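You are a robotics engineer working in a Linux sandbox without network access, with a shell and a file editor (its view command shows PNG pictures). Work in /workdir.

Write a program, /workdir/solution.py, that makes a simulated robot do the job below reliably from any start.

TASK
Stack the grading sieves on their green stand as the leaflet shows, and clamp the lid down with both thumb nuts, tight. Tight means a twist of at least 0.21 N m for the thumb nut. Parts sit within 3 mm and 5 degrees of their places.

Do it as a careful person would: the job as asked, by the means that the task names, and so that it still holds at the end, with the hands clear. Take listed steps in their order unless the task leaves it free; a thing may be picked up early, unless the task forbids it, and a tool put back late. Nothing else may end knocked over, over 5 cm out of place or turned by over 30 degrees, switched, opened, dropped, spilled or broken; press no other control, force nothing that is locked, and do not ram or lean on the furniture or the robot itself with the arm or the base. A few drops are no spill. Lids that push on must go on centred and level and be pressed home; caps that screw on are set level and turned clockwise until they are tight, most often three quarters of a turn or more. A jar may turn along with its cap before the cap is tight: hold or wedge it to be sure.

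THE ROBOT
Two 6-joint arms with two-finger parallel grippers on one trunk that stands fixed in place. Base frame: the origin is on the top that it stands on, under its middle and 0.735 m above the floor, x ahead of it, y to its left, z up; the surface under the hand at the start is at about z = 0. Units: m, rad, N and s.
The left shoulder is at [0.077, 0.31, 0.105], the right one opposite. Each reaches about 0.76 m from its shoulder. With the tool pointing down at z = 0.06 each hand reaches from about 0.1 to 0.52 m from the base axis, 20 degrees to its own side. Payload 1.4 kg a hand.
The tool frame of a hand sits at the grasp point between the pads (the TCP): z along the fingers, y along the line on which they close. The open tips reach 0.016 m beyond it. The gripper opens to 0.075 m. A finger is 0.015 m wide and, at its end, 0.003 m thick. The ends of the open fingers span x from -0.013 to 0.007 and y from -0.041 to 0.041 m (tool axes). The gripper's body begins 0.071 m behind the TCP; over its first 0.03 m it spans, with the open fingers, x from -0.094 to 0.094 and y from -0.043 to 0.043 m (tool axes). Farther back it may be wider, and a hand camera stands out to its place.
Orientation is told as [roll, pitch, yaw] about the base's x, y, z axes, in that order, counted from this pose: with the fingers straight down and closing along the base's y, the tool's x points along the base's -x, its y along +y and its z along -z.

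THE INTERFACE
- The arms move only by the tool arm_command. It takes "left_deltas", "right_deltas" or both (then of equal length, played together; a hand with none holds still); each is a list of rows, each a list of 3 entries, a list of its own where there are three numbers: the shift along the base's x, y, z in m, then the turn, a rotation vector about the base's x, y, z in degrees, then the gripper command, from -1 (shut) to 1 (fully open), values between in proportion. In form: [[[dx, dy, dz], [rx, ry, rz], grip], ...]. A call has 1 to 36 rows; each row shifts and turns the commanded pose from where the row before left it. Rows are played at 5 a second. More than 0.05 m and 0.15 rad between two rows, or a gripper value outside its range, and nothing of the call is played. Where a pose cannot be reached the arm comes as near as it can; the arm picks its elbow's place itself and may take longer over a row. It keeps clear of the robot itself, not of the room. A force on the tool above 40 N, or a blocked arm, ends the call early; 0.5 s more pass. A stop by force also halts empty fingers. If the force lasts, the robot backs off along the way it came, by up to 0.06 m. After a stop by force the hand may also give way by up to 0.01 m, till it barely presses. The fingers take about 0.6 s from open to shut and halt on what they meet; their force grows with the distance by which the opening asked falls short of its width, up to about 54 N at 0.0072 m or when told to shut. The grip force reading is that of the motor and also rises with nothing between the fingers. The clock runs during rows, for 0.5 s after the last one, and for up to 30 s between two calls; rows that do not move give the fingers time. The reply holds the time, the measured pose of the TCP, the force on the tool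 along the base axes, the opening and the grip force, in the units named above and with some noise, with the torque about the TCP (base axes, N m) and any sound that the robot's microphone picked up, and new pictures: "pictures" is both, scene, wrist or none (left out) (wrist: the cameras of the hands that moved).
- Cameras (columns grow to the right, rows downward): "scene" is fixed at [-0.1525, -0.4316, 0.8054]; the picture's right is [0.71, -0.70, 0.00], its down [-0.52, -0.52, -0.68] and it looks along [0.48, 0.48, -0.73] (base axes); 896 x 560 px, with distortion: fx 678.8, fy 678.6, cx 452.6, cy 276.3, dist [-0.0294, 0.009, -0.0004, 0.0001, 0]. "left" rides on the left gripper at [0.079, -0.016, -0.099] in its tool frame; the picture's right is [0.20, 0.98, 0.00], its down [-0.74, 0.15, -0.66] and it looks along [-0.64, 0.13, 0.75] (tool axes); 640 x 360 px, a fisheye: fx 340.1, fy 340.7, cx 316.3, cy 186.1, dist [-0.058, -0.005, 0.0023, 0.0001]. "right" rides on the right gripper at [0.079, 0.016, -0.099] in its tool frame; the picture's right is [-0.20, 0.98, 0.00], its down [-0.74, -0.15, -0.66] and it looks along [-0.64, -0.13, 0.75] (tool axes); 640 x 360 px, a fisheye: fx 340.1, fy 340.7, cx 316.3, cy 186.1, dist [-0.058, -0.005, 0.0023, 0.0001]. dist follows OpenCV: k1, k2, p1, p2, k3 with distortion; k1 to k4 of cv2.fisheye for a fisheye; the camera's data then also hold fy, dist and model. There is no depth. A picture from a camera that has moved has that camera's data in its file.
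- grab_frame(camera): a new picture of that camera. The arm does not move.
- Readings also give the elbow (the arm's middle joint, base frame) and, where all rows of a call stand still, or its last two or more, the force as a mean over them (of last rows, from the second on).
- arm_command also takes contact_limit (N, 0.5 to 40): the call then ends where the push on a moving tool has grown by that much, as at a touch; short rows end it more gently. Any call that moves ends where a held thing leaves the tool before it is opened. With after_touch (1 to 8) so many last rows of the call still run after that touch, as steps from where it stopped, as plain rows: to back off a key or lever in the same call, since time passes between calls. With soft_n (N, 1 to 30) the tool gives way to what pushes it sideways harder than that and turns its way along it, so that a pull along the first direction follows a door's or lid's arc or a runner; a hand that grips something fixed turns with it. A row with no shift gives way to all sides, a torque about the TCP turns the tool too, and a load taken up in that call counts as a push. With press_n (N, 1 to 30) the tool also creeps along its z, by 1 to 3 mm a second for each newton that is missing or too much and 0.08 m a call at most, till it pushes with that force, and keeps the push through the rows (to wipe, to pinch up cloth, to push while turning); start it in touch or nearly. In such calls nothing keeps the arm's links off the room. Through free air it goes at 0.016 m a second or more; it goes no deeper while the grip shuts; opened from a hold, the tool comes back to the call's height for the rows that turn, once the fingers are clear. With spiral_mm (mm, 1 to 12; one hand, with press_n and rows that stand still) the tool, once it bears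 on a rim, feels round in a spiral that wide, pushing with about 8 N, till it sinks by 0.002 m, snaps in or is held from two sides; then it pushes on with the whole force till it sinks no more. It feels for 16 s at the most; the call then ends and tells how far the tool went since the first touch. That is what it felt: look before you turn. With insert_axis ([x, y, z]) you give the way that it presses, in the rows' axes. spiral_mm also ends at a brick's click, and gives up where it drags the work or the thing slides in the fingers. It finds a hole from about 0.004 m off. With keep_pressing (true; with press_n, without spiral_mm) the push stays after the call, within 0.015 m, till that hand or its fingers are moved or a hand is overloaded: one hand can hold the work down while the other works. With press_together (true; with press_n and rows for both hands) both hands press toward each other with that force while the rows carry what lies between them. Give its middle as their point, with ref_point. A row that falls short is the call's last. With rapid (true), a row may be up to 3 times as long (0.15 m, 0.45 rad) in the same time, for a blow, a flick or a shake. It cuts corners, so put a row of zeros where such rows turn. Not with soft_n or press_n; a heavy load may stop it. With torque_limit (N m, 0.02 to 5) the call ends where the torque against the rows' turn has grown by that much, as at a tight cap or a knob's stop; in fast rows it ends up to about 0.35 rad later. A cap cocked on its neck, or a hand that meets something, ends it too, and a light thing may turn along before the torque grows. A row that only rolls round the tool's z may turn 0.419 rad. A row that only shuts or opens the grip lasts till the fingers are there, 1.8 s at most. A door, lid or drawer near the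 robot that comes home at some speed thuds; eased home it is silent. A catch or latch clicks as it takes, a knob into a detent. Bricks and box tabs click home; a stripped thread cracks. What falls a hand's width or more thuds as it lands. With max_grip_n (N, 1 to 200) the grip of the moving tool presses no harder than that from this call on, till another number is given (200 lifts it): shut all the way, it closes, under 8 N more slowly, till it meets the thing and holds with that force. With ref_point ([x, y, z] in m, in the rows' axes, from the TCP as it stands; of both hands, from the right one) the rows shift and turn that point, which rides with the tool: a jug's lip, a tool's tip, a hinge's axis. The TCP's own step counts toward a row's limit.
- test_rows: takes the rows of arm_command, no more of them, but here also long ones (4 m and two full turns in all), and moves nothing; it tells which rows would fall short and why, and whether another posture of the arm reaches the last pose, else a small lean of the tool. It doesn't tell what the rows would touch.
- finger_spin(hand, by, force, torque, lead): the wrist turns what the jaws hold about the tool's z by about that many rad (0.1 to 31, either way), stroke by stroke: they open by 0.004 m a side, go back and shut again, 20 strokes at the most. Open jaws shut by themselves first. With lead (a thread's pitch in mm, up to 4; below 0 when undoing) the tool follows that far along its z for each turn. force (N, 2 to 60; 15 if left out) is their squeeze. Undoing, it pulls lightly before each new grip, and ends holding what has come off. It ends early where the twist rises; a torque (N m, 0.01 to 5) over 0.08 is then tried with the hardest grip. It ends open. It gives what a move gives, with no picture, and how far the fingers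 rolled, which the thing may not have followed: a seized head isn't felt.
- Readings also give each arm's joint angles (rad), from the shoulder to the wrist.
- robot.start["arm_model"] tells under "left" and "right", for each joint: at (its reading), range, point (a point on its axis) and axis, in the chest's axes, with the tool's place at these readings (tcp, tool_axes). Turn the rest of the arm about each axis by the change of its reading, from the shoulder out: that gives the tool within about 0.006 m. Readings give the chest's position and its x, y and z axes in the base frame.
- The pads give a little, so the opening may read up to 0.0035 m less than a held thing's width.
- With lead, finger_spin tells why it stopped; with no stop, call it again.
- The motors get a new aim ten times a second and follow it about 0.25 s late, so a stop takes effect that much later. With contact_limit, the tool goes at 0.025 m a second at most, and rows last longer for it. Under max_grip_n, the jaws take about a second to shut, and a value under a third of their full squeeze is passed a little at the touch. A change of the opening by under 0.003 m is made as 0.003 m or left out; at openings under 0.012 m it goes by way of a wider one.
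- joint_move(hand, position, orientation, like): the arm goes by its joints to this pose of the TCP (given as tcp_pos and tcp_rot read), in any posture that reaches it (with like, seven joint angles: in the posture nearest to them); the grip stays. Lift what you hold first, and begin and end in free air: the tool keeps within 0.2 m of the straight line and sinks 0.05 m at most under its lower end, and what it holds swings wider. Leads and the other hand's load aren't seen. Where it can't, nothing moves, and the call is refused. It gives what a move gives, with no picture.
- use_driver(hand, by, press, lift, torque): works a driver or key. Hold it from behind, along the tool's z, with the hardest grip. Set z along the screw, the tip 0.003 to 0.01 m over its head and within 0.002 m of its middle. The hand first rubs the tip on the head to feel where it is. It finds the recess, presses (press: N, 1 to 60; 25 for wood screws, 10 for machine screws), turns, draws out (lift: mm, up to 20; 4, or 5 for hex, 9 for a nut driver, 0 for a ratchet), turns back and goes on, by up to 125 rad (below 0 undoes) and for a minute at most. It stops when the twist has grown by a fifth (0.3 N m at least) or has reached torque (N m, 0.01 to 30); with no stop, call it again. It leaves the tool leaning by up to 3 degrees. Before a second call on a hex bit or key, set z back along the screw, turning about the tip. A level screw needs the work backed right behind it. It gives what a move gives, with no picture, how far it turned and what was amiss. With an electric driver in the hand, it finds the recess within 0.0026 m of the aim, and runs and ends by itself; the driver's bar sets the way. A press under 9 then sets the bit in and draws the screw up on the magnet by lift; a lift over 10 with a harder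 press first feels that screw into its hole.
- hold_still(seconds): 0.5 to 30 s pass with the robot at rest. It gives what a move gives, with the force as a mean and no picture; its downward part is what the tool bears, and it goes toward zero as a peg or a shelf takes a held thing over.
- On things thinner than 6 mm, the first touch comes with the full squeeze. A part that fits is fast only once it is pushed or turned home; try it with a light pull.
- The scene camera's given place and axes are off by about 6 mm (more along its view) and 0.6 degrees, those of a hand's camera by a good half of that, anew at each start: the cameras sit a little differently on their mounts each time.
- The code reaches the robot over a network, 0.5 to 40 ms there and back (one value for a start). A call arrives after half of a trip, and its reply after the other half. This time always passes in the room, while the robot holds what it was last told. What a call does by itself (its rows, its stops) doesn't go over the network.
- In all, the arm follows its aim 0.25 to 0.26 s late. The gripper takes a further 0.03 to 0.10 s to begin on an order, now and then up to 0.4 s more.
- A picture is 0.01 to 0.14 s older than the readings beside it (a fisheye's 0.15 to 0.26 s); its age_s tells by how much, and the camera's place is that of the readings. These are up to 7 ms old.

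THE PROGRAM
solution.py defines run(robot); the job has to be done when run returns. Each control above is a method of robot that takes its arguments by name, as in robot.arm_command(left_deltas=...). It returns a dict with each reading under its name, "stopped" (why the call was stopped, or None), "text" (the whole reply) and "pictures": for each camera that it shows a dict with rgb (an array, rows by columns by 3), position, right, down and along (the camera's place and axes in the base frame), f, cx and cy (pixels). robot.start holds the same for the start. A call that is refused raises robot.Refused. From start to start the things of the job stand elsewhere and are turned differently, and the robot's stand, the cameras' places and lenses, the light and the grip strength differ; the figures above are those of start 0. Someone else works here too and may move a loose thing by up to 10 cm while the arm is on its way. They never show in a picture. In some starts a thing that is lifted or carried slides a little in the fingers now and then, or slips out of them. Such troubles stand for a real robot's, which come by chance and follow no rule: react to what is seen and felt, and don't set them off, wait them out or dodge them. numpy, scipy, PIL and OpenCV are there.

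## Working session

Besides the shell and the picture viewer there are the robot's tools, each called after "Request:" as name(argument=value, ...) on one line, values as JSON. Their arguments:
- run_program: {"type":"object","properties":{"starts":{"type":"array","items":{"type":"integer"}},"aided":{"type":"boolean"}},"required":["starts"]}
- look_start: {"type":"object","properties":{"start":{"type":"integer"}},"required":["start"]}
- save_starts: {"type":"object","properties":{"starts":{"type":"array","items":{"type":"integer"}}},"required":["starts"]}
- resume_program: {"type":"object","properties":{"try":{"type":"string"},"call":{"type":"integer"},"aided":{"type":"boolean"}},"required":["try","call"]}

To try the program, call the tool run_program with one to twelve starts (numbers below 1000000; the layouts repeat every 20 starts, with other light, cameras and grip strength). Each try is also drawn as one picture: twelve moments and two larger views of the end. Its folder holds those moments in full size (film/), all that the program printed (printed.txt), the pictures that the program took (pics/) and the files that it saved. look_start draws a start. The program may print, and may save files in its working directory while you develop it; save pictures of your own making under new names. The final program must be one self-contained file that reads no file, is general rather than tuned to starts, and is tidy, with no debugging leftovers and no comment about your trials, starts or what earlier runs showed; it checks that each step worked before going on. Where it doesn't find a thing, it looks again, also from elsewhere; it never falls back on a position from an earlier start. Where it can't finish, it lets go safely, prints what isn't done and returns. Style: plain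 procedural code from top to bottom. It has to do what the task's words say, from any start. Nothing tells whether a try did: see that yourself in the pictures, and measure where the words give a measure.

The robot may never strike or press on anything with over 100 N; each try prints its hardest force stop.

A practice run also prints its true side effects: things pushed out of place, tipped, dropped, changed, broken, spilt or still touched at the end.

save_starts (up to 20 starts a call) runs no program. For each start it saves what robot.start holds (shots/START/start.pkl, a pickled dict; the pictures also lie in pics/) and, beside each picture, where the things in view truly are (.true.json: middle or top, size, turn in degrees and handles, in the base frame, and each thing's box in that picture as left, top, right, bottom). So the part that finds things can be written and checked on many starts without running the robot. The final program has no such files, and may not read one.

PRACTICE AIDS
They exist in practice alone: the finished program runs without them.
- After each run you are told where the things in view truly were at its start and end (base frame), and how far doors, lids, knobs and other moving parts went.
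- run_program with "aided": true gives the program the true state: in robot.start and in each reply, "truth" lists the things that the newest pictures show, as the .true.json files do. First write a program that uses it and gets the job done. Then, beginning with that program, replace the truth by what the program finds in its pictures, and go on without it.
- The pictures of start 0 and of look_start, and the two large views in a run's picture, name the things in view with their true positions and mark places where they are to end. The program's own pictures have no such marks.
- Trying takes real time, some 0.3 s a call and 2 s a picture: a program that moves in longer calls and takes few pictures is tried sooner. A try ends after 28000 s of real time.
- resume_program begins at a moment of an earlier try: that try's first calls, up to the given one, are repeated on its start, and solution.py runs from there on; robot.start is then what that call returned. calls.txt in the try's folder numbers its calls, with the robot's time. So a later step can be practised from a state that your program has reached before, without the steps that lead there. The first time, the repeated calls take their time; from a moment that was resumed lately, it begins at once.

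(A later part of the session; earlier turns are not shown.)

View /workdir/pics/leaf.png

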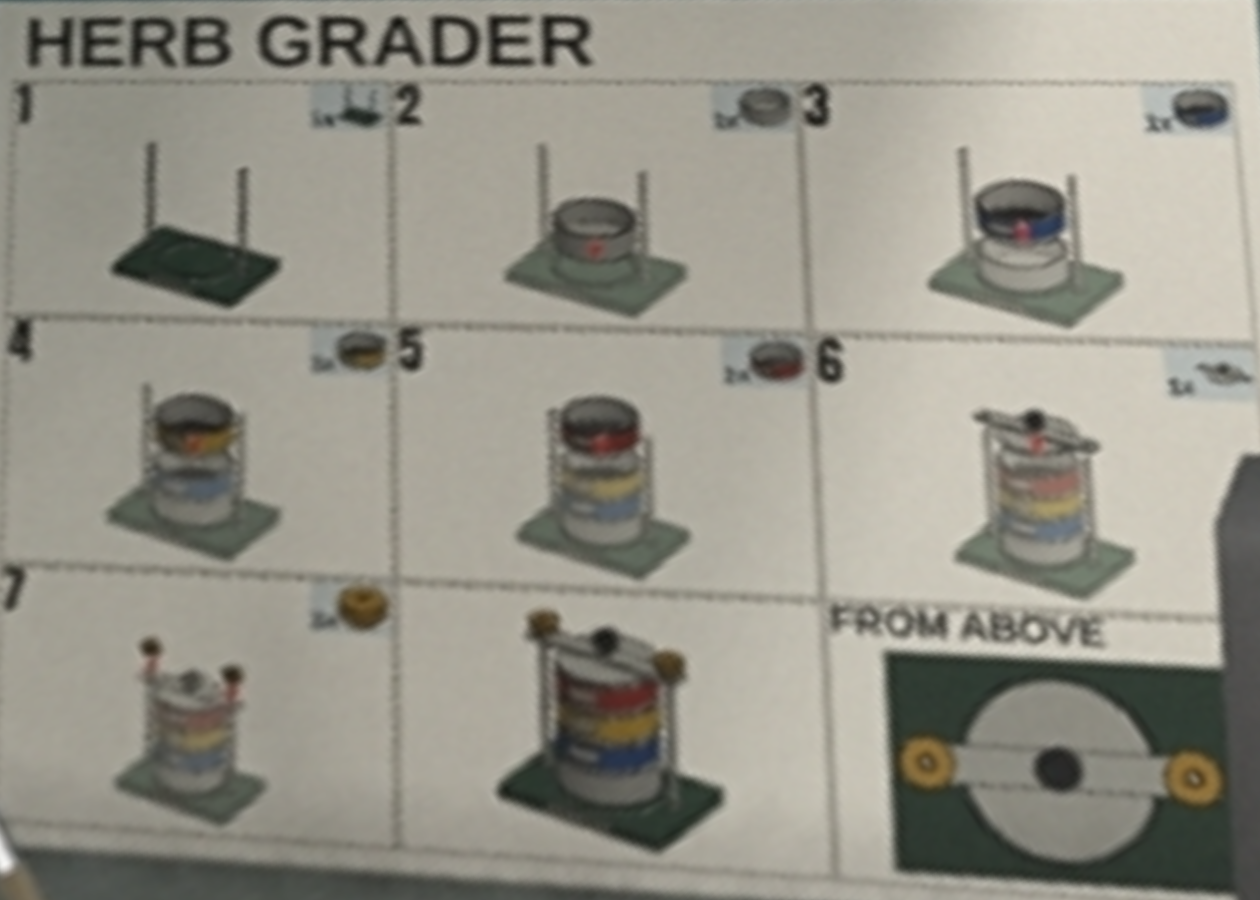

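```bash
mkdir -p /workdir/dev; cd /workdir/dev; cat > kin0.py <<'E'
import pickle,numpy as np
from scipy.spatial.transform import Rotation as Rot
from scipy.optimize import least_squares
d=pickle.load(open('../shots/0/start.pkl','rb'))
def fk(m,q):
    R=np.eye(3);t=np.zeros(3)
    for a,p,ax,qq in zip(m['at'],m['point'],m['axis'],q):
        ax=np.array(ax);p=np.array(p)
        if not ax.any(): continue
        r=Rot.from_rotvec(ax/np.linalg.norm(ax)*(qq-a)).as_matrix()
        t=t+R@(p-r@p);R=R@r
    return R@np.array(m['tcp'])+t+[0,0,.105],R@np.array(m['tool_axes']).T
def pts(m,q):
    R=np.eye(3);t=np.zeros(3);o=[]
    for a,p,ax,qq in zip(m['at'],m['point'],m['axis'],q):
        ax=np.array(ax);p=np.array(p)
        o.append((R@p+t+[0,0,.105],R@ax))
        if not ax.any(): continue
        r=Rot.from_rotvec(ax/np.linalg.norm(ax)*(qq-a)).as_matrix()
        t=t+R@(p-r@p);R=R@r
    return o
np.set_printoptions(precision=4,suppress=True)
if __name__=='__main__':
  for s in (0,1,5):
    d=pickle.load(open(f'../shots/{s}/start.pkl','rb'))
    for h in('left','right'):
        m=d['arm_model'][h]
        q=[0,0,0,np.pi/2,np.pi/2,np.pi/2,0]
        if s==0:
          for p,a in pts(m,q): print('  ',p,a)
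        print(h,fk(m,q)[0],fk(m,q)[1].ravel())
  m=d['arm_model']['left']
  for lean in (0,5,10,15,20,30,45):
    out=[]
    for q2 in np.arange(-.4,1.1,.2):
        q4=1.53;q3=np.pi-np.radians(lean)-q4-q2
        p,R=fk(m,[0,q2,0,q3,q4,np.pi/2,0]);out.append('(%.3f %.3f)'%(p[0]-.06,p[2]))
    print(lean,*out)
E
python3 kin0.py; cd ..; python3 -c "
import cv2,numpy as np
def c(s,x,y,w=200,h=200):
    im=cv2.imread(f'shots/{s}/pics/000_scene.png')[y:y+h,x:x+w].astype(np.float32)/255
    return cv2.resize((im**.55*255).astype(np.uint8),None,fx=2.5,fy=2.5,interpolation=cv2.INTER_CUBIC)
cv2.imwrite('pics/g.png',np.vstack([np.hstack([c(6,470,0),c(4,600,0),c(0,180,0)]),np.hstack([c(13,240,40),c(14,570,110),c(5,290,0)])]))
"
```

```text
   [0.06   0.3    0.0641] [ 0.  0. -1.]
   [0.08   0.2999 0.105 ] [-0.  1.  0.]
   [0.08   0.2999 0.105 ] [0. 0. 0.]
   [0.08   0.2999 0.3691] [-0.  1. -0.]
   [0.325 0.3   0.429] [-0.  1. -0.]
   [0.3646 0.3    0.3551] [ 1.      0.     -0.0001]
   [0.325  0.3    0.3197] [ 0.0001 -0.0001  1.    ]
left [0.281  0.3    0.1887] [-1.     -0.     -0.0001 -0.0001  1.      0.0001  0.0001  0.0001 -1.    ]
   [ 0.06   -0.3     0.0641] [0. 0. 1.]
   [ 0.08   -0.2999  0.105 ] [0. 1. 0.]
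   [ 0.08   -0.2999  0.105 ] [0. 0. 0.]
   [ 0.08  -0.3    0.369] [ 0.  1. -0.]
   [ 0.325 -0.3    0.429] [ 0.  1. -0.]
   [ 0.3645 -0.3     0.355 ] [-1.  0.  0.]
   [ 0.325  -0.3     0.3197] [-0. -0. -1.]
right [ 0.281  -0.3     0.1887] [-1.     -0.0001 -0.     -0.      1.     -0.      0.      0.0001 -1.    ]
left [0.281  0.3    0.1887] [-1.      0.0001 -0.      0.0001  1.      0.0001  0.      0.0001 -1.    ]
right [ 0.281  -0.3     0.1888] [-1.      0.0002  0.      0.0001  1.      0.0001 -0.      0.0001 -1.    ]
left [0.281  0.3    0.1887] [-1.  0.  0.  0.  1.  0. -0.  0. -1.]
right [ 0.281  -0.3     0.1888] [-1.      0.     -0.      0.      1.      0.0001  0.      0.0001 -1.    ]
0 (0.120 0.158) (0.171 0.173) (0.223 0.179) (0.276 0.173) (0.326 0.158) (0.372 0.133) (0.413 0.099) (0.445 0.057)
5 (0.136 0.176) (0.187 0.192) (0.239 0.197) (0.292 0.192) (0.342 0.176) (0.388 0.151) (0.428 0.117) (0.461 0.076)
10 (0.150 0.196) (0.201 0.212) (0.253 0.217) (0.306 0.212) (0.356 0.196) (0.402 0.171) (0.443 0.137) (0.475 0.096)
15 (0.163 0.217) (0.213 0.233) (0.266 0.238) (0.318 0.233) (0.368 0.217) (0.415 0.192) (0.455 0.158) (0.488 0.116)
20 (0.173 0.239) (0.224 0.254) (0.276 0.260) (0.329 0.254) (0.379 0.239) (0.425 0.214) (0.466 0.180) (0.498 0.138)
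30 (0.188 0.285) (0.239 0.301) (0.291 0.306) (0.344 0.301) (0.394 0.285) (0.440 0.260) (0.481 0.226) (0.513 0.184)
45 (0.195 0.357) (0.246 0.373) (0.298 0.378) (0.351 0.373) (0.401 0.357) (0.447 0.332) (0.488 0.298) (0.521 0.257)
```

View /workdir/pics/g.png

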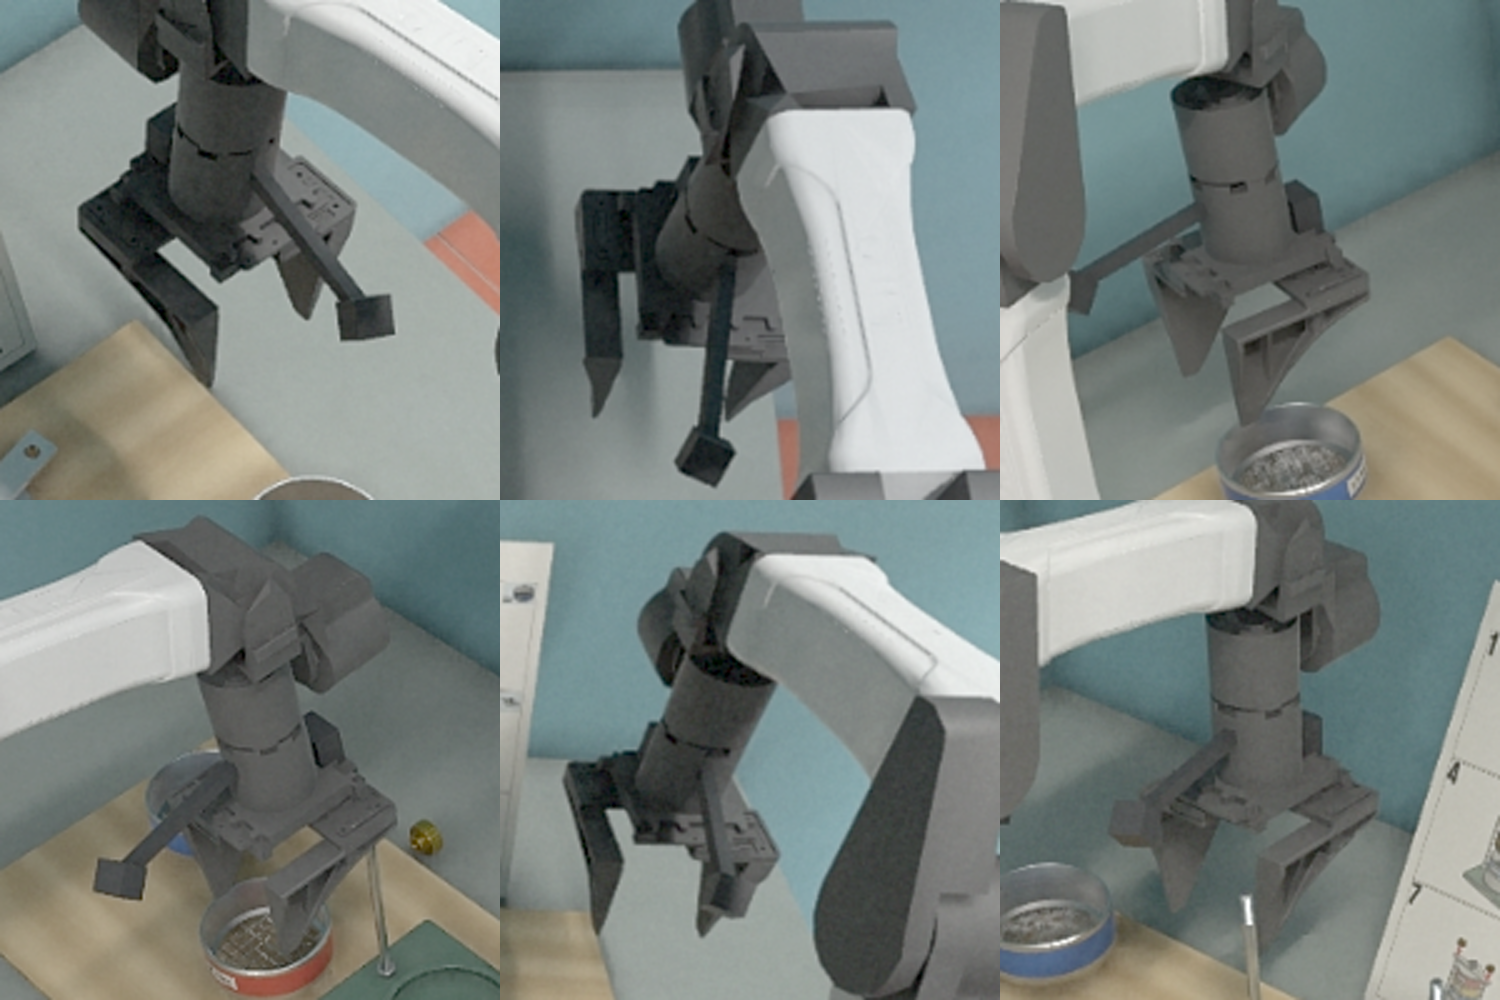

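```bash
cd /workdir/dev; cat > base.py <<'E'
import time
import numpy as np
import cv2
from scipy.optimize import least_squares
from scipy.spatial.transform import Rotation

UP = np.array([0.0, 0.0, 1.0])
DOWN_POSE = np.diag([-1.0, 1.0, -1.0])
SIDE = {"left": 1.0, "right": -1.0}
Q_LOW = np.array([-2.58, -1.536, 0.035, -1.536, -1.536, -2.059])
Q_HIGH = np.array([2.58, 2.059, 3.054, 1.536, 1.536, 2.059])


def rot(v):
    return cv2.Rodrigues(np.asarray(v, float).reshape(3, 1))[0]


def rotvec(R):
    return Rotation.from_matrix(R).as_rotvec()


def rx(a):
    c, s = np.cos(a), np.sin(a)
    return np.array([[1, 0, 0], [0, c, -s], [0, s, c]])


def ry(a):
    c, s = np.cos(a), np.sin(a)
    return np.array([[c, 0, s], [0, 1, 0], [-s, 0, c]])


def rz(a):
    c, s = np.cos(a), np.sin(a)
    return np.array([[c, -s, 0], [s, c, 0], [0, 0, 1]])


def tool_rot(yaw, lean=0.0, roll=0.0):
    return rz(np.radians(yaw)) @ ry(-np.radians(lean)) @ rx(np.radians(roll)) @ DOWN_POSE


def arm_points(hand, q):
    foot = np.array([0.06, 0.3 * SIDE[hand], 0.0])
    R = rz(q[0])
    shoulder = foot + R @ [0.02, 0, 0.105]
    R = R @ ry(q[1])
    elbow = shoulder + R @ [0, 0, 0.264]
    R = R @ ry(q[2] - np.pi / 2)
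    bend = elbow + R @ [0.245, 0, 0.06]
    R = R @ ry(q[3] - np.pi / 2)
    wrist = bend + R @ [0, 0, -0.074]
    R = R @ rx(q[4]) @ rz(q[5])
    return shoulder, elbow, bend, wrist, wrist + R @ [-0.044, 0, -0.1663], R @ DOWN_POSE


def fk(hand, q):
    return arm_points(hand, q)[4:]


def ik(hand, p, R):
    wrist = p - R @ [0.044, 0, 0.1663] - [0.06, 0.3 * SIDE[hand], 0]
    q0 = np.arctan2(wrist[1], wrist[0])
    M = rz(-q0) @ R @ DOWN_POSE
    pitch = np.arctan2(M[0, 2], M[2, 2])
    q4 = -np.arcsin(np.clip(M[1, 2], -1, 1))
    q5 = np.arctan2(M[1, 0], M[1, 1])
    r = np.hypot(wrist[0], wrist[1]) + 0.074 * np.sin(pitch) - 0.02
    h = wrist[2] + 0.074 * np.cos(pitch) - 0.105
    upper, fore = 0.264, np.hypot(0.245, 0.06)
    c = (r * r + h * h - upper ** 2 - fore ** 2) / (2 * upper * fore)
    if abs(c) > 1:
        return None
    bend = np.arccos(c)
    q1 = np.arctan2(r, h) - np.arctan2(fore * np.sin(bend), upper + fore * c)
    q2 = bend + np.arctan2(0.06, 0.245)
    return np.array([q0, q1, q2, pitch + np.pi - q1 - q2, q4, q5])


def margin(q):
    return -1.0 if q is None else float(min((q - Q_LOW).min(), (Q_HIGH - q).min()))


def read_pose(reply, hand):
    a = reply[hand + "_tcp_rot"]
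    return np.array(reply[hand + "_tcp_pos"], float), rz(a[2]) @ ry(a[1]) @ rx(a[0]) @ DOWN_POSE


def read_q(reply, hand):
    a, s = reply[hand + "_joint angles"], SIDE[hand]
    return np.array([-s * a[0], a[1], a[3], a[4], s * (a[5] - np.pi / 2), s * a[6]])
E
cat > devlib.py <<'E'
import pickle
np.set_printoptions(precision=4, suppress=True, linewidth=200)
G = {}
LOG = []
def call(name, **kw):
    r = getattr(G['robot'], name)(**kw)
    if 'left_tcp_pos' in r or 'right_tcp_pos' in r:
        G['last'] = {**G['last'], **r}
    pics = {c: {**p, 'rgb': cv2.imencode('.png', p['rgb'])[1]} for c, p in r.get('pictures', {}).items()}
    LOG.append(dict(name=name, kw=kw, r={**r, 'pictures': pics}, tag=G.get('tag'), cmd={h: G.get('cmd', {}).get(h) for h in SIDE}, last={k:v for k,v in G['last'].items() if k not in('pictures','truth','arm_model')}))
    return r
def begin(robot):
    G['robot'] = robot; G['last'] = robot.start
    G['cmd'] = {h: read_pose(robot.start, h) for h in SIDE}
    G['grip'] = {h: float(np.clip(robot.start[h+'_opening']/0.0375-1,-1,1)) if robot.start[h+'_finger_force']<5 else -1.0 for h in SIDE}
def save():
    pickle.dump(LOG, open('log.pkl', 'wb'))
def play(hand, poses, grip=None, still=0, **kw):
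    if grip is not None: G['grip'][hand] = grip
    p, R = G['cmd'][hand]; rows = []
    for p2, R2 in poses:
        rows.append([(p2 - p).tolist(), np.degrees(rotvec(R2 @ R.T)).tolist(), G['grip'][hand]]); p, R = p2, R2
    rows += [[[0,0,0],[0,0,0],G['grip'][hand]]]*still
    G['cmd'][hand] = (p, R)
    pics = kw.pop('pictures', 'none')
    for i in range(0, len(rows), 36):
        r = call('arm_command', **{hand + '_deltas': rows[i:i + 36]}, pictures=pics if i + 36 >= len(rows) else 'none', **kw)
        if r['stopped']:
            print('STOPPED', r['stopped']); G['cmd'][hand] = read_pose(r, hand); break
    return r
def swing(hand, p, R, **kw):
    p = np.array(p, float)
    q0 = ik(hand, *G['cmd'][hand]); q1 = ik(hand, p, R)
    assert margin(q1) > 0, (p, q1)
    fine = [fk(hand, q0 + (q1 - q0) * t) for t in np.linspace(0, 1, 21)]
    L = max(np.linalg.norm(a[0]-b[0]) for a, b in zip(fine, fine[1:]))*20; A = max(np.linalg.norm(rotvec(a[1]@b[1].T)) for a, b in zip(fine, fine[1:]))*20
    n = int(max(L / 0.035, A / 0.12)) + 1
    return play(hand, [fk(hand, q0 + (q1 - q0) * (i + 1) / n) for i in range(n)], **kw)
def line(hand, p, R=None, step=0.02, **kw):
    p0, R0 = G['cmd'][hand]; R = R0 if R is None else R; p = np.array(p, float)
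    v = rotvec(R @ R0.T); n = int(max(np.linalg.norm(p - p0) / step, np.linalg.norm(v) / 0.12)) + 1
    return play(hand, [(p0 + (p - p0) * (i + 1) / n, rot(v * (i + 1) / n) @ R0) for i in range(n)], **kw)
def show(hand, tag=''):
    r = G['last']; p, R = read_pose(r, hand); pc, Rc = G['cmd'][hand]
    print(tag, hand, 't', r['t'], 'p', p, 'err', np.round((p - pc) * 1e3, 1), np.round(np.degrees(rotvec(R @ Rc.T)), 1), 'F', r[hand + '_contact_force'], 'T', r[hand + '_wrist_torque'], 'open', r[hand + '_opening'], r[hand + '_finger_force'])
E
cat > e1.py <<'E'
def run(robot):
    begin(robot)
    try:
        h='left'
        p,R=G['cmd'][h]
        swing(h,[0.30,0.42,0.2],tool_rot(20,12))
        for k,(p,R) in enumerate([
            ([0.26,0.27,0.22],tool_rot(-40,15)),
            ([0.27,0.20,0.17],tool_rot(-40,3)),
            ([0.27,0.14,0.13],tool_rot(-20,0)),
            ([0.30,0.10,0.10],tool_rot(0,0)),
            ([0.28,0.16,0.15],tool_rot(-20,3)),
            ([0.28,0.25,0.13],tool_rot(0,0)),
            ([0.27,0.27,0.085],tool_rot(0,0)),
            ([0.36,0.26,0.09],tool_rot(0,0)),
            ([0.385,0.25,0.05],tool_rot(0,0)),
            ([0.34,0.27,0.14],tool_rot(0,5)),
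            ([0.32,0.24,0.24],tool_rot(-30,25)),
            ([0.385,0.172,0.235],tool_rot(-25,25)),
            ([0.39,0.10,0.25],tool_rot(-10,40)),
            ]):
            G['tag']=k
            r=swing(h,p,R,still=2,pictures='both' if k in(3,11) else 'wrist'); show(h,k)
            if k==0: print(r['text'])
        swing(h,[0.3,0.35,0.25],tool_rot(0,25),grip=-1,still=3,pictures='wrist')
        h='right'
        for k,(p,R) in enumerate([
            ([0.36,-0.2,0.14],tool_rot(30,3)),
            ([0.41,-0.12,0.10],tool_rot(12,0)),
            ([0.44,-0.109,0.075],tool_rot(12,0)),
            ([0.3,-0.1,0.13],tool_rot(30,0)),
            ([0.26,-0.10,0.09],tool_rot(40,0)),
            ]):
            G['tag']=k+20
            r=swing(h,p,R,still=2,pictures='both' if k in(2,) else 'wrist'); show(h,k)
    finally: save()
E
cat > mk.sh <<'E'
#!/bin/bash
cd /workdir/dev; cat "$@" > ../solution.py; python3 -m py_compile ../solution.py
E
chmod +x mk.sh; ./mk.sh base.py devlib.py e1.py; python3 -c "
from base import *
import pickle
d=pickle.load(open('../shots/0/start.pkl','rb'))
for h in SIDE:
  print(read_q(d,h), ik(h,*read_pose(d,h)), fk(h,read_q(d,h))[0])
"
```

```text
[ 0.55        0.126       1.752       1.271       0.00920367 -0.548     ] [ 0.54945245  0.1244472   1.75321257  1.26986891  0.00947438 -0.54744933] [0.27357708 0.45962797 0.11021428]
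[ 0.007       0.464       1.255       1.45        0.00479633 -0.005     ] [ 0.00714033  0.46448516  1.25381018  1.45127125  0.00514384 -0.00513838] [ 0.39873816 -0.29661115  0.12525128]
```

Request:
run_program(starts=[0], aided=true)

```text
start 0: the program ran to its end; ended at 34 s after 20 calls; force stops 0; side effects: none; picture: runs/003_start0/film.png
truly, at the start (base frame, m): catch pan middle [0.281, -0.074, 0.03], turned -90.0 degrees; fine sieve middle [0.303, 0.426, 0.03], turned 32.0 degrees; medium sieve middle [0.337, -0.286, 0.03], turned 20.0 degrees; coarse sieve middle [0.281, 0.266, 0.03], turned -90.0 degrees; clamp lid middle [0.441, -0.109, 0.03], turned -78.0 degrees; thumb nut middle [0.488, 0.386, 0.018], turned 18.0 degrees; thumb nut middle [0.389, 0.248, 0.018], turned -149.0 degrees; sieve work board middle [0.351, 0.096, 0.005], turned -90.0 degrees; sieve stand middle [0.391, 0.096, 0.101], turned -90.0 degrees; sieve leaflet middle [0.626, 0.029, 0.133], turned -89.0 degrees
truly, at the end (base frame, m): catch pan middle [0.281, -0.074, 0.03], turned -90.0 degrees; fine sieve middle [0.303, 0.426, 0.03], turned 32.0 degrees; medium sieve middle [0.337, -0.286, 0.03], turned 20.0 degrees; coarse sieve middle [0.281, 0.266, 0.03], turned -90.0 degrees; clamp lid middle [0.441, -0.109, 0.03], turned -78.0 degrees; thumb nut middle [0.488, 0.386, 0.018], turned 18.0 degrees; thumb nut middle [0.389, 0.248, 0.018], turned -149.0 degrees; sieve work board middle [0.351, 0.096, 0.005], turned -90.0 degrees; sieve stand middle [0.391, 0.096, 0.101], turned -90.0 degrees; sieve leaflet middle [0.626, 0.029, 0.133], turned -89.0 degrees
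0, 1.253, 1.452, 1.566, 0.005]
right_elbow: [0.198, -0.299, 0.3411]
left joints allow a turn about the tool's z of: [1.047, -1.571]
chest position: [-0.0001, 0.0001, 0.1051]
chest axes: [[1.0, 0.0, 0.0], [0.0, 1.0, 0.0], [0.0, 0.0, 1.0]]
1 left t 5.6 p [0.271  0.2006 0.17  ] err [1.  0.6 0. ] [-0.3 -0.   0.2] F [0.0, 1.3, 0.6] T [0.0, 0.01, 0.0] open 0.075 0.0
2 left t 7.1 p [0.2692 0.1406 0.1306] err [-0.8  0.6  0.6] [ 0.1  0.2 -0.1] F [-1.3, 0.8, -0.4] T [0.02, 0.02, 0.02] open 0.075 0.0
3 left t 8.7 p [0.2968 0.0973 0.1042] err [-3.2 -2.7  4.2] [ 0.3  0.2 -0.3] F [-0.6, -0.1, 0.1] T [0.06, 0.06, 0.03] open 0.075 0.1
4 left t 10.2 p [0.2821 0.1546 0.1483] err [ 2.1 -5.4 -1.7] [-0.6  0.  -0.7] F [1.2, -0.3, 0.9] T [-0.09, -0.04, -0.07] open 0.075 0.0
5 left t 11.8 p [0.2804 0.2508 0.1303] err [0.4 0.8 0.3] [ 0.4  0.3 -0.7] F [0.8, -0.6, 0.9] T [-0.01, 0.02, -0.01] open 0.075 0.0
6 left t 13.1 p [0.2705 0.271  0.0871] err [0.5 1.  2.1] [ 0.5  0.3 -0.2] F [3.9, -0.4, 1.3] T [0.06, 0.01, 0.03] open 0.075 0.0
7 left t 14.6 p [0.36   0.2594 0.092 ] err [ 0.  -0.6  2. ] [ 0.2 -0.6 -0.2] F [-1.3, 0.1, -1.2] T [0.01, 0.0, 0.0] open 0.075 0.0
8 left t 16.0 p [0.3832 0.2514 0.0515] err [-1.8  1.4  1.5] [ 0.3  0.1 -0.2] F [-1.3, 0.9, -0.3] T [0.01, 0.02, -0.02] open 0.075 0.0
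9 left t 17.5 p [0.3418 0.267  0.1389] err [ 1.8 -3.  -1.1] [-0.1  0.2 -0.1] F [0.7, -0.1, -0.1] T [0.0, -0.03, 0.02] open 0.075 0.1
10 left t 19.6 p [0.3201 0.2415 0.2383] err [ 0.1  1.5 -1.7] [0.  0.4 0.5] F [0.2, 0.8, -0.2] T [0.03, 0.02, 0.0] open 0.075 0.2
11 left t 21.2 p [0.3842 0.1739 0.236 ] err [-0.8  1.9  1. ] [-0.1  0.1 -0.2] F [-1.0, 0.4, -1.3] T [-0.05, 0.0, -0.03] open 0.075 0.1
12 left t 22.9 p [0.3908 0.1024 0.2497] err [ 0.8  2.4 -0.3] [0.2 0.3 0.1] F [1.7, -0.2, 2.5] T [0.06, 0.05, -0.08] open 0.075 0.0
0 right t 28.0 p [ 0.3616 -0.2001  0.1389] err [ 1.6 -0.1 -1.1] [ 0.2  0.2 -0.5] F [1.8, 0.4, -0.9] T [0.02, -0.02, -0.06] open 0.075 0.1
1 right t 29.7 p [ 0.4108 -0.121   0.1016] err [ 0.8 -1.   1.6] [ 0.2 -0.1  0.1] F [-0.7, -0.6, -0.1] T [0.06, 0.01, 0.0] open 0.075 0.2
2 right t 31.0 p [ 0.4372 -0.1091  0.0772] err [-2.8 -0.1  2.2] [ 0.   0.2 -0.1] F [-2.3, -1.5, 0.0] T [0.01, -0.01, -0.02] open 0.075 0.1
3 right t 33.0 p [ 0.3026 -0.0983  0.1306] err [2.6 1.7 0.6] [ 0.1  0.1 -0.3] F [1.5, 0.3, 0.0] T [0.04, -0.05, -0.03] open 0.075 0.0
4 right t 34.3 p [ 0.26   -0.0985  0.0886] err [ 0.   1.5 -1.4] [-0.2  0.4 -0.3] F [1.4, 0.7, -0.7] T [-0.02, 0.01, 0.01] open 0.075 0.0
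```

```bash
cd /workdir; ls runs/003_start0 runs/003_start0/pics | head -80 | tr '\n' ' '; head -22 runs/003_start0/printed.txt; head -5 runs/003_start0/calls.txt | cut -c1-300
cat > dev/mont.py <<'E'
import sys,cv2,numpy as np,glob
def mont(ims,cols,out,scale=1,gamma=.7,labels=None):
    ims=[cv2.resize(((i/255.)**gamma*255).astype(np.uint8),None,fx=scale,fy=scale,interpolation=cv2.INTER_AREA if scale<1 else cv2.INTER_CUBIC) for i in ims]
    h=max(i.shape[0] for i in ims);w=max(i.shape[1] for i in ims)
    M=np.zeros((h*((len(ims)+cols-1)//cols),w*cols,3),np.uint8)
    for k,i in enumerate(ims):
        if labels: cv2.putText(i,str(labels[k]),(3,14),0,.5,(0,255,255),1)
        M[k//cols*h:k//cols*h+i.shape[0],k%cols*w:k%cols*w+i.shape[1]]=i
    cv2.imwrite(out,M)
if __name__=='__main__':
    f=sys.argv[3:]
    mont([cv2.imread(x) for x in f],int(sys.argv[1]),'/workdir/pics/m.png',float(sys.argv[2]),labels=[x.split('/')[-1][:-4] for x in f])
E
python3 dev/mont.py 3 1 $(ls runs/003_start0/pics/*left.png | sed -n 2,13p)
```

```text
runs/003_start0: calls.txt film film.png log.pkl pics printed.txt solution.py  runs/003_start0/pics: 000_left.json 000_left.png 000_right.json 000_right.png 000_scene.json 000_scene.png 002_left.json 002_left.png 003_left.json 003_left.png 005_left.json 005_left.png 006_left.json 006_left.png 006_scene.json 006_scene.png 007_left.json 007_left.png 008_left.json 008_left.png 009_left.json 009_left.png 010_left.json 010_left.png 012_left.json 012_left.png 013_left.json 013_left.png 014_left.json 014_left.png 015_left.json 015_left.png 015_scene.json 015_scene.png 016_left.json 016_left.png 017_left.json 017_left.png 018_right.json 018_right.png 020_right.json 020_right.png 021_right.json 021_right.png 021_scene.json 021_scene.png 022_right.json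 022_right.png 023_right.json 023_right.png 0 left t 4.1 p [0.2618 0.2705 0.221 ] err [1.8 0.5 1. ] [0.2 0.  0.2] F [1.4, 0.1, 1.0] T [-0.01, -0.03, 0.05] open 0.075 0.0
t: 4.1
left_tcp_pos: [0.2618, 0.2705, 0.221]
left_tcp_rot: [0.002, -0.26, -0.695]
left_contact_force: [1.4, 0.1, 1.0]
left_mean force: [1.32, -0.16, 1.21]
left_wrist_torque: [-0.01, -0.03, 0.05]
left_opening: 0.075
left_finger_force: 0.0
left_joint angles: [0.145, -0.241, 0.0, 1.627, 1.531, 1.438, -0.532]
left_elbow: [0.018, 0.3061, 0.3611]
right_tcp_pos: [0.3987, -0.2963, 0.1254]
right_tcp_rot: [0.005, 0.028, 0.002]
right_contact_force: [0.5, 1.4, -0.2]
right_mean force: [-0.05, -0.06, -0.04]
right_wrist_torque: [0.01, -0.02, -0.02]
right_opening: 0.075
right_finger_force: 0.1
right_joint angles: [0.007, 0.464, 0.0, 1.253, 1.452, 1.566, 0.005]
right_elbow: [0.198, -0.299, 0.3411]
left joints allow a turn about the tool's z of: [1.047, -1.571]
chest position: [-0.0001, 0.0001, 0.1051]
1 1.4 s arm_command
2 4.1 s arm_command
3 5.6 s arm_command
4 7.1 s arm_command
5 8.7 s arm_command
```

View /workdir/pics/m.png

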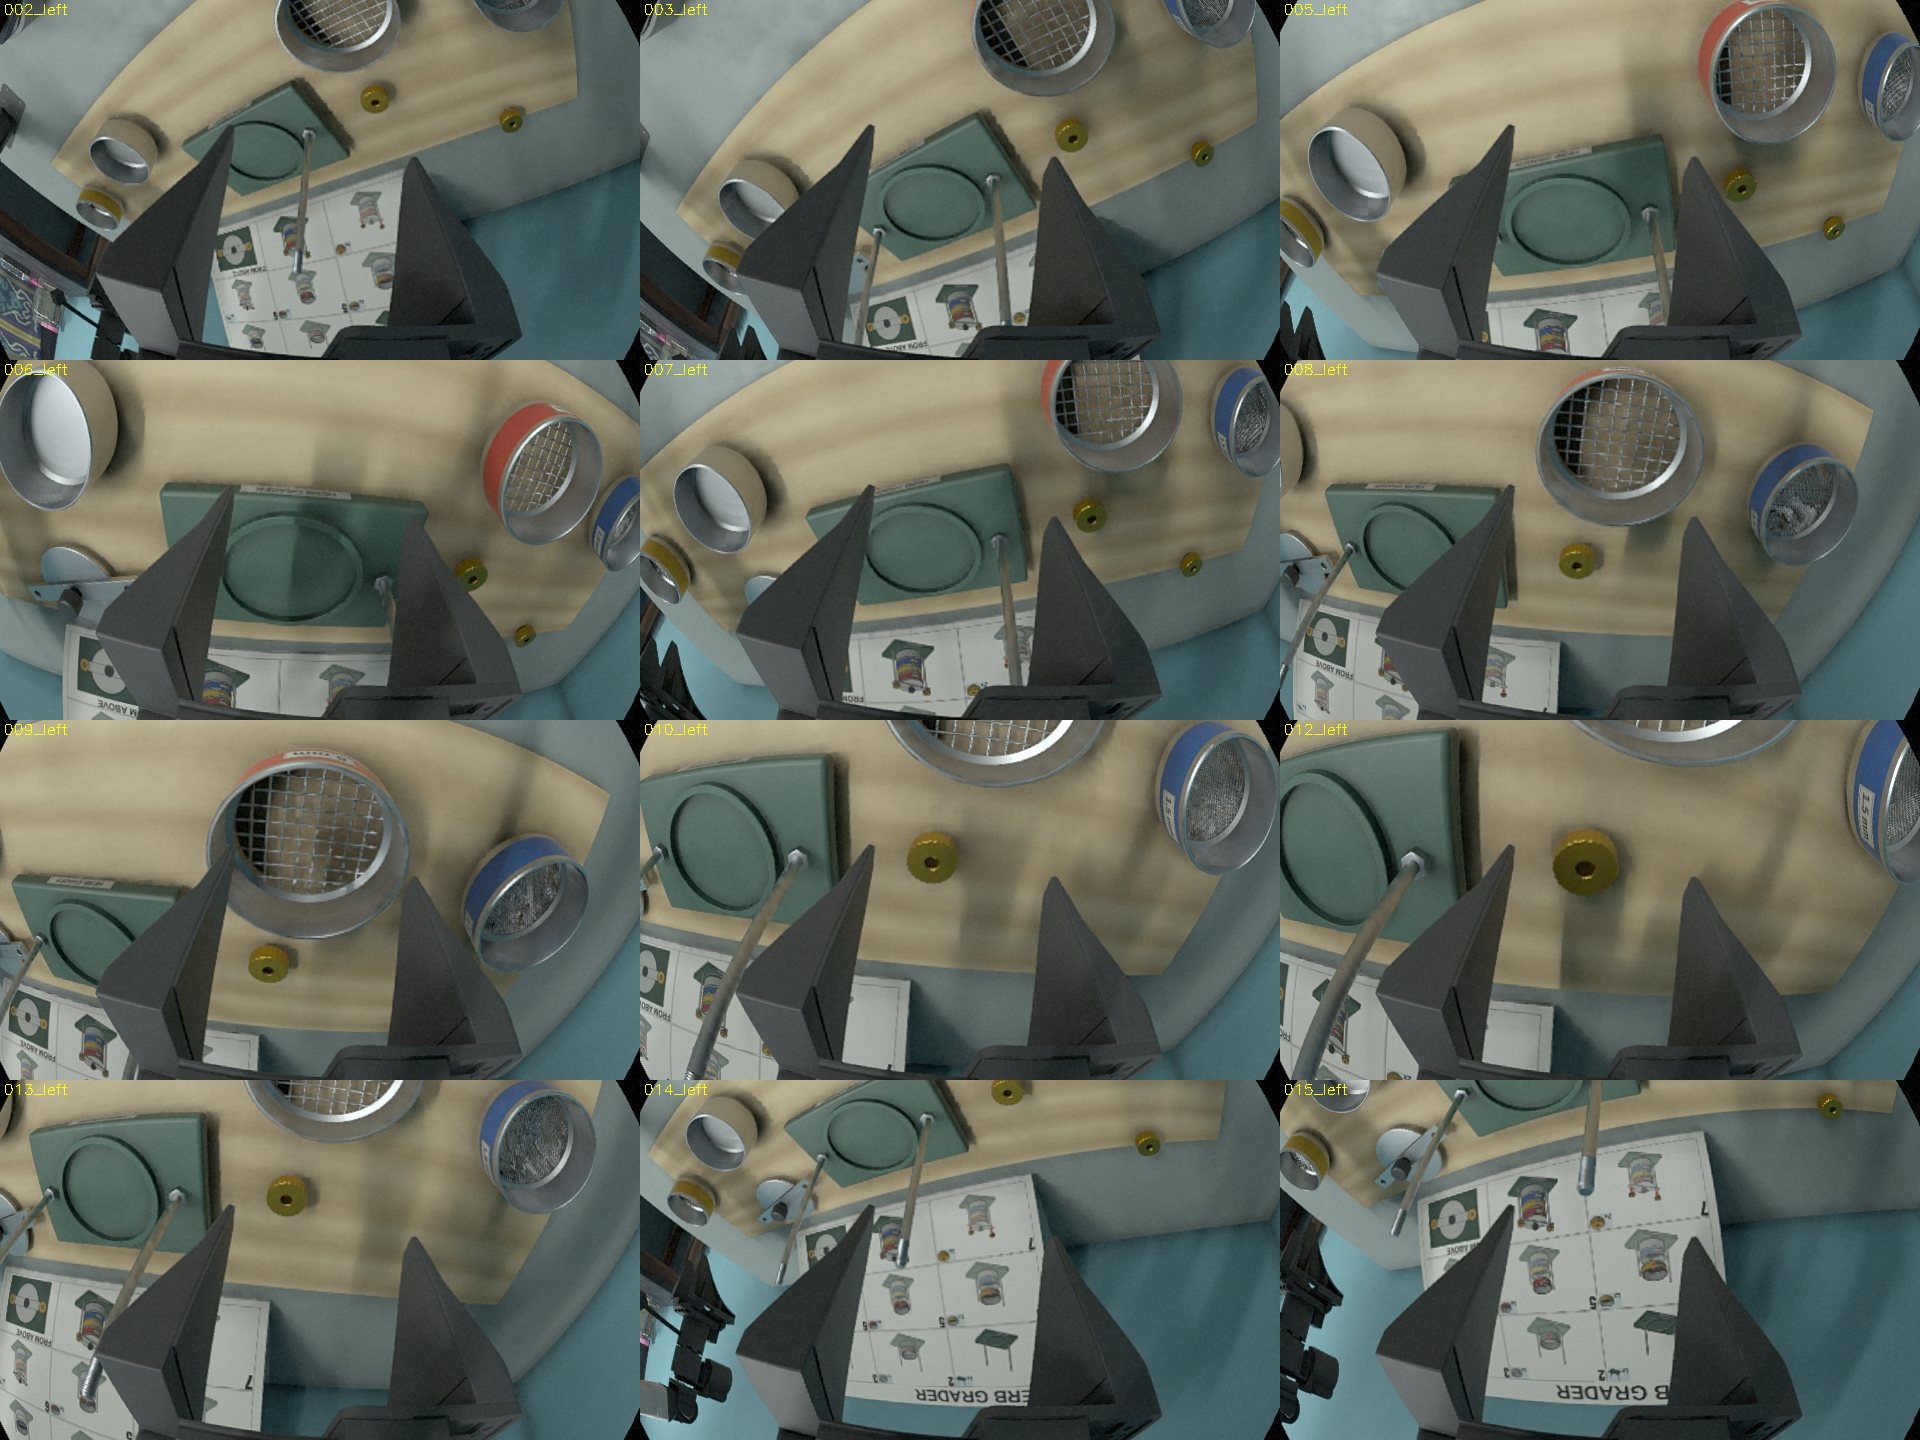

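```bash
cd /workdir/runs/003_start0/pics; python3 ../../../dev/mont.py 3 1 016_left.png 017_left.png 018_right.png 020_right.png 021_right.png 023_right.png; python3 -c "
import cv2,numpy as np,sys
sys.path.insert(0,'/workdir/dev')
from mont import mont
def c(f,x,y,w=110,h=110): return cv2.imread(f)[y:y+h,x:x+w]
mont([c('012_left.png',250,90),c('015_left.png',250,30),c('013_left.png',40,240),c('012_left.png',80,90),c('006_left.png',10,160),c('012_left.png',530,60),c('../../../shots/13/pics/000_left.png',330,170),c('../../../shots/1/pics/000_left.png',260,70)],4,'/workdir/pics/z.png',4)
"
```

```text
(no output)
```

View /workdir/pics/m.png

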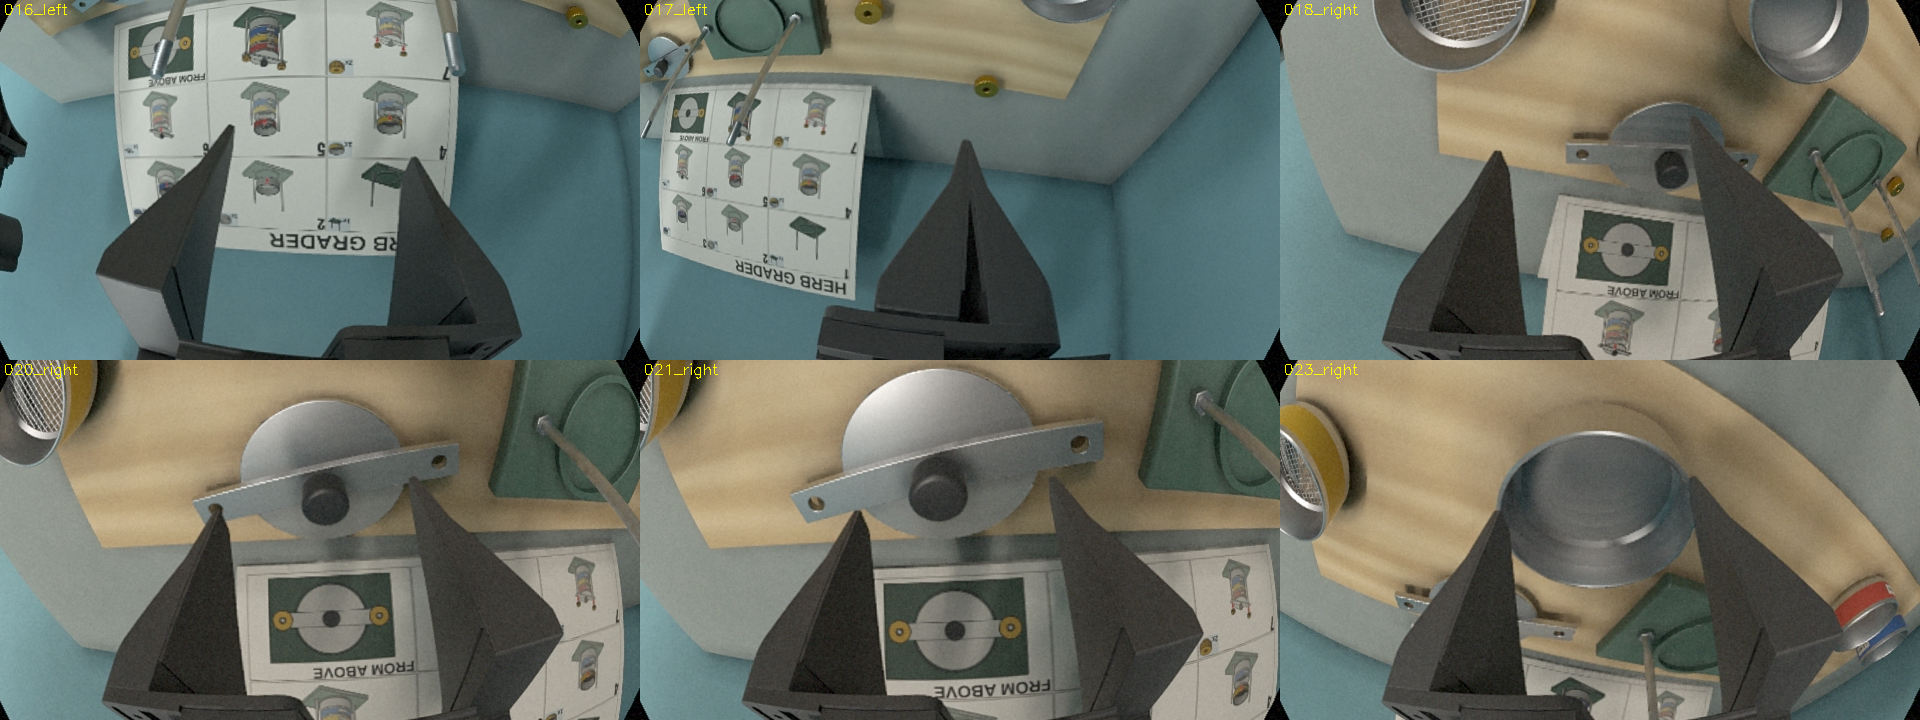

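View /workdir/pics/z.png

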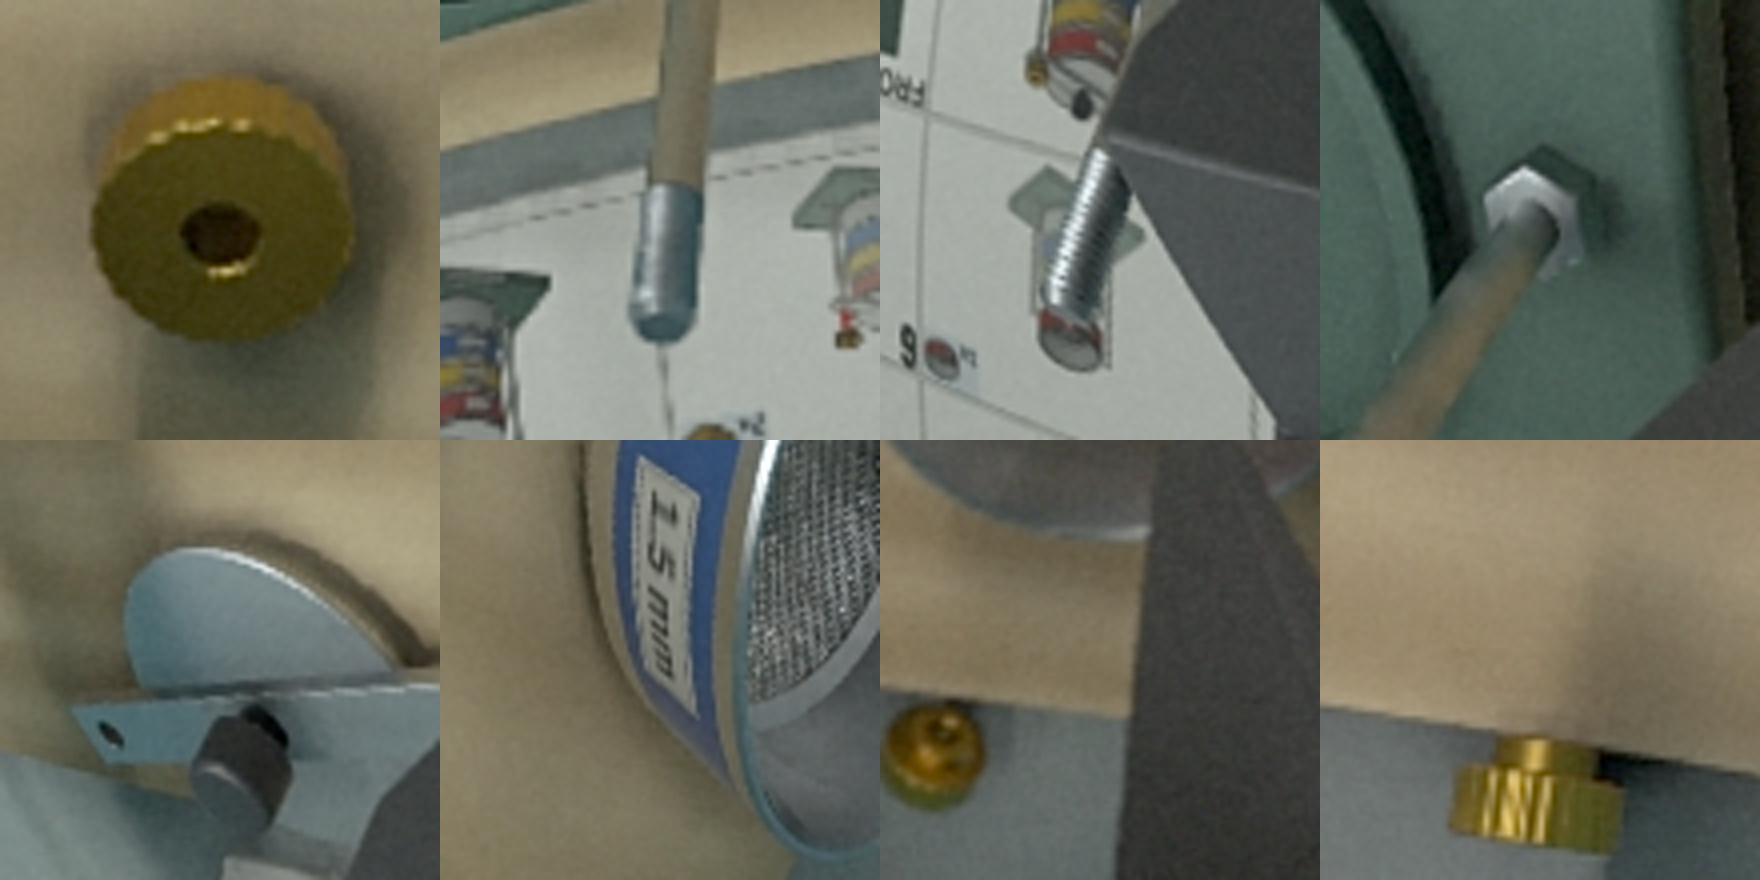

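```bash
cd /workdir/dev; cat > cam.py <<'E'


def camera(pic):
    return dict(p=np.array(pic["position"], float), R=np.array([pic["right"], pic["down"], pic["along"]], float).T,
                f=np.array([pic["f"], pic.get("fy", pic["f"])]), c=np.array([pic["cx"], pic["cy"]]),
                dist=np.array(pic.get("dist", np.zeros(5)), float), fish=pic.get("model") == "fisheye", rgb=pic["rgb"])


def project(cam, P):
    X = (np.asarray(P, float) - cam["p"]) @ cam["R"]
    k = cam["dist"]
    if cam["fish"]:
        r = np.hypot(X[..., 0], X[..., 1]) + 1e-12
        a = np.arctan2(r, X[..., 2])
        t = np.minimum(a * a, 2.0)
        xy = X[..., :2] * (a * (1 + t * (k[0] + t * (k[1] + t * (k[2] + t * k[3])))) / r)[..., None]
    else:
        x, y = X[..., 0] / np.maximum(X[..., 2], 1e-3), X[..., 1] / np.maximum(X[..., 2], 1e-3)
        t = np.minimum(x * x + y * y, 3.0)
        g = 1 + t * (k[0] + t * (k[1] + t * k[4]))
        xy = np.stack([x * g + 2 * k[2] * x * y + k[3] * (t + 2 * x * x), y * g + k[2] * (t + 2 * y * y) + 2 * k[3] * x * y], -1)
    return xy * cam["f"] + cam["c"]


def rays(cam, uv):
    xy = (np.asarray(uv, float) - cam["c"]) / cam["f"]
    k = cam["dist"]
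    rd = np.linalg.norm(xy, axis=-1) + 1e-12
    a = rd.copy()
    for _ in range(8):
        t = a * a
        a = rd / (1 + t * (k[0] + t * (k[1] + t * (k[2] + t * k[3]))) if cam["fish"] else 1 + t * (k[0] + t * k[1]))
    if not cam["fish"]:
        a = np.arctan(a)
    return np.concatenate([xy * (np.sin(a) / rd)[..., None], np.cos(a)[..., None]], -1) @ cam["R"].T


def on_level(cam, uv, z):
    d = rays(cam, uv)
    return cam["p"] + d * ((z - cam["p"][2]) / d[..., 2])[..., None]
E
cat > off.py <<'E'
import pickle,sys,json,glob
exec(open('/workdir/dev/base.py').read()); exec(open('/workdir/dev/cam.py').read())
from mont import mont
np.set_printoptions(precision=4, suppress=True, linewidth=200)
def load(f):
    p=json.load(open(f[:-4]+'.json')); p['rgb']=cv2.imread(f)[...,::-1].copy(); return camera(p)
def loadlog(d):
    L=pickle.load(open(d+'/log.pkl','rb'))
    for e in L:
        for p in e['r']['pictures'].values(): p['rgb']=cv2.imdecode(p['rgb'],1)
    return L
def circ(c,r,z=None,n=72):
    a=np.linspace(0,2*np.pi,n,endpoint=False); c=np.array(c,float)
    if z is not None: c=np.array([c[0],c[1],z])
    return c+np.stack([r*np.cos(a),r*np.sin(a),0*a],1)
def seg(a,b,n=20): return np.linspace(a,b,n)
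def draw(cam,Ps,scale=2,col=(0,255,0),im=None):
    if im is None: im=cv2.resize(cam['rgb'][...,::-1],None,fx=scale,fy=scale,interpolation=cv2.INTER_CUBIC)
    for P in Ps:
        for u in project(cam,P).reshape(-1,2):
            if np.abs(u).max()<3000: cv2.circle(im,tuple(np.round(((u+.5)*scale-.5)*16).astype(int)),12,col,-1,cv2.LINE_AA,4)
    return im
E
cat > t1.py <<'E'
from off import *
def model():
    S=np.array([.391,.096,0]);o=[]
    c=[S+[sx*.0625,sy*.09,.021] for sx,sy in((1,1),(1,-1),(-1,-1),(-1,1))]
    o+=[seg(c[i],c[i-1]) for i in range(4)]+[circ(S,.0505,.025)]
    o+=[seg(S+[0,s*.07,.021],S+[0,s*.07,.194]) for s in(1,-1)]
    for c in([.281,-.074],[.303,.426],[.337,-.286],[.281,.266]): o.append(circ(c,.0505,.051))
    for c in([.488,.386],[.389,.248]): o.append(circ(c,.015,.027,20))
    o.append(circ([.441,-.109],.0505,.02)); o.append(circ([.441,-.109],.012,.05,20))
    B=np.array([.351,.096,0]);c=[B+[sx*.15,sy*.4,.009] for sx,sy in((1,1),(1,-1),(-1,-1),(-1,1))]
    o+=[seg(c[i],c[i-1],60) for i in range(4)]
    return o
if __name__=='__main__':
    d='../runs/003_start0/pics/'
    mont([draw(load(d+f+'.png'),model(),1.5) for f in('003_left','009_left','012_left','014_left','020_right','023_right')],2,'../pics/m.png')
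E
python3 t1.py
```

```text
(no output)
```

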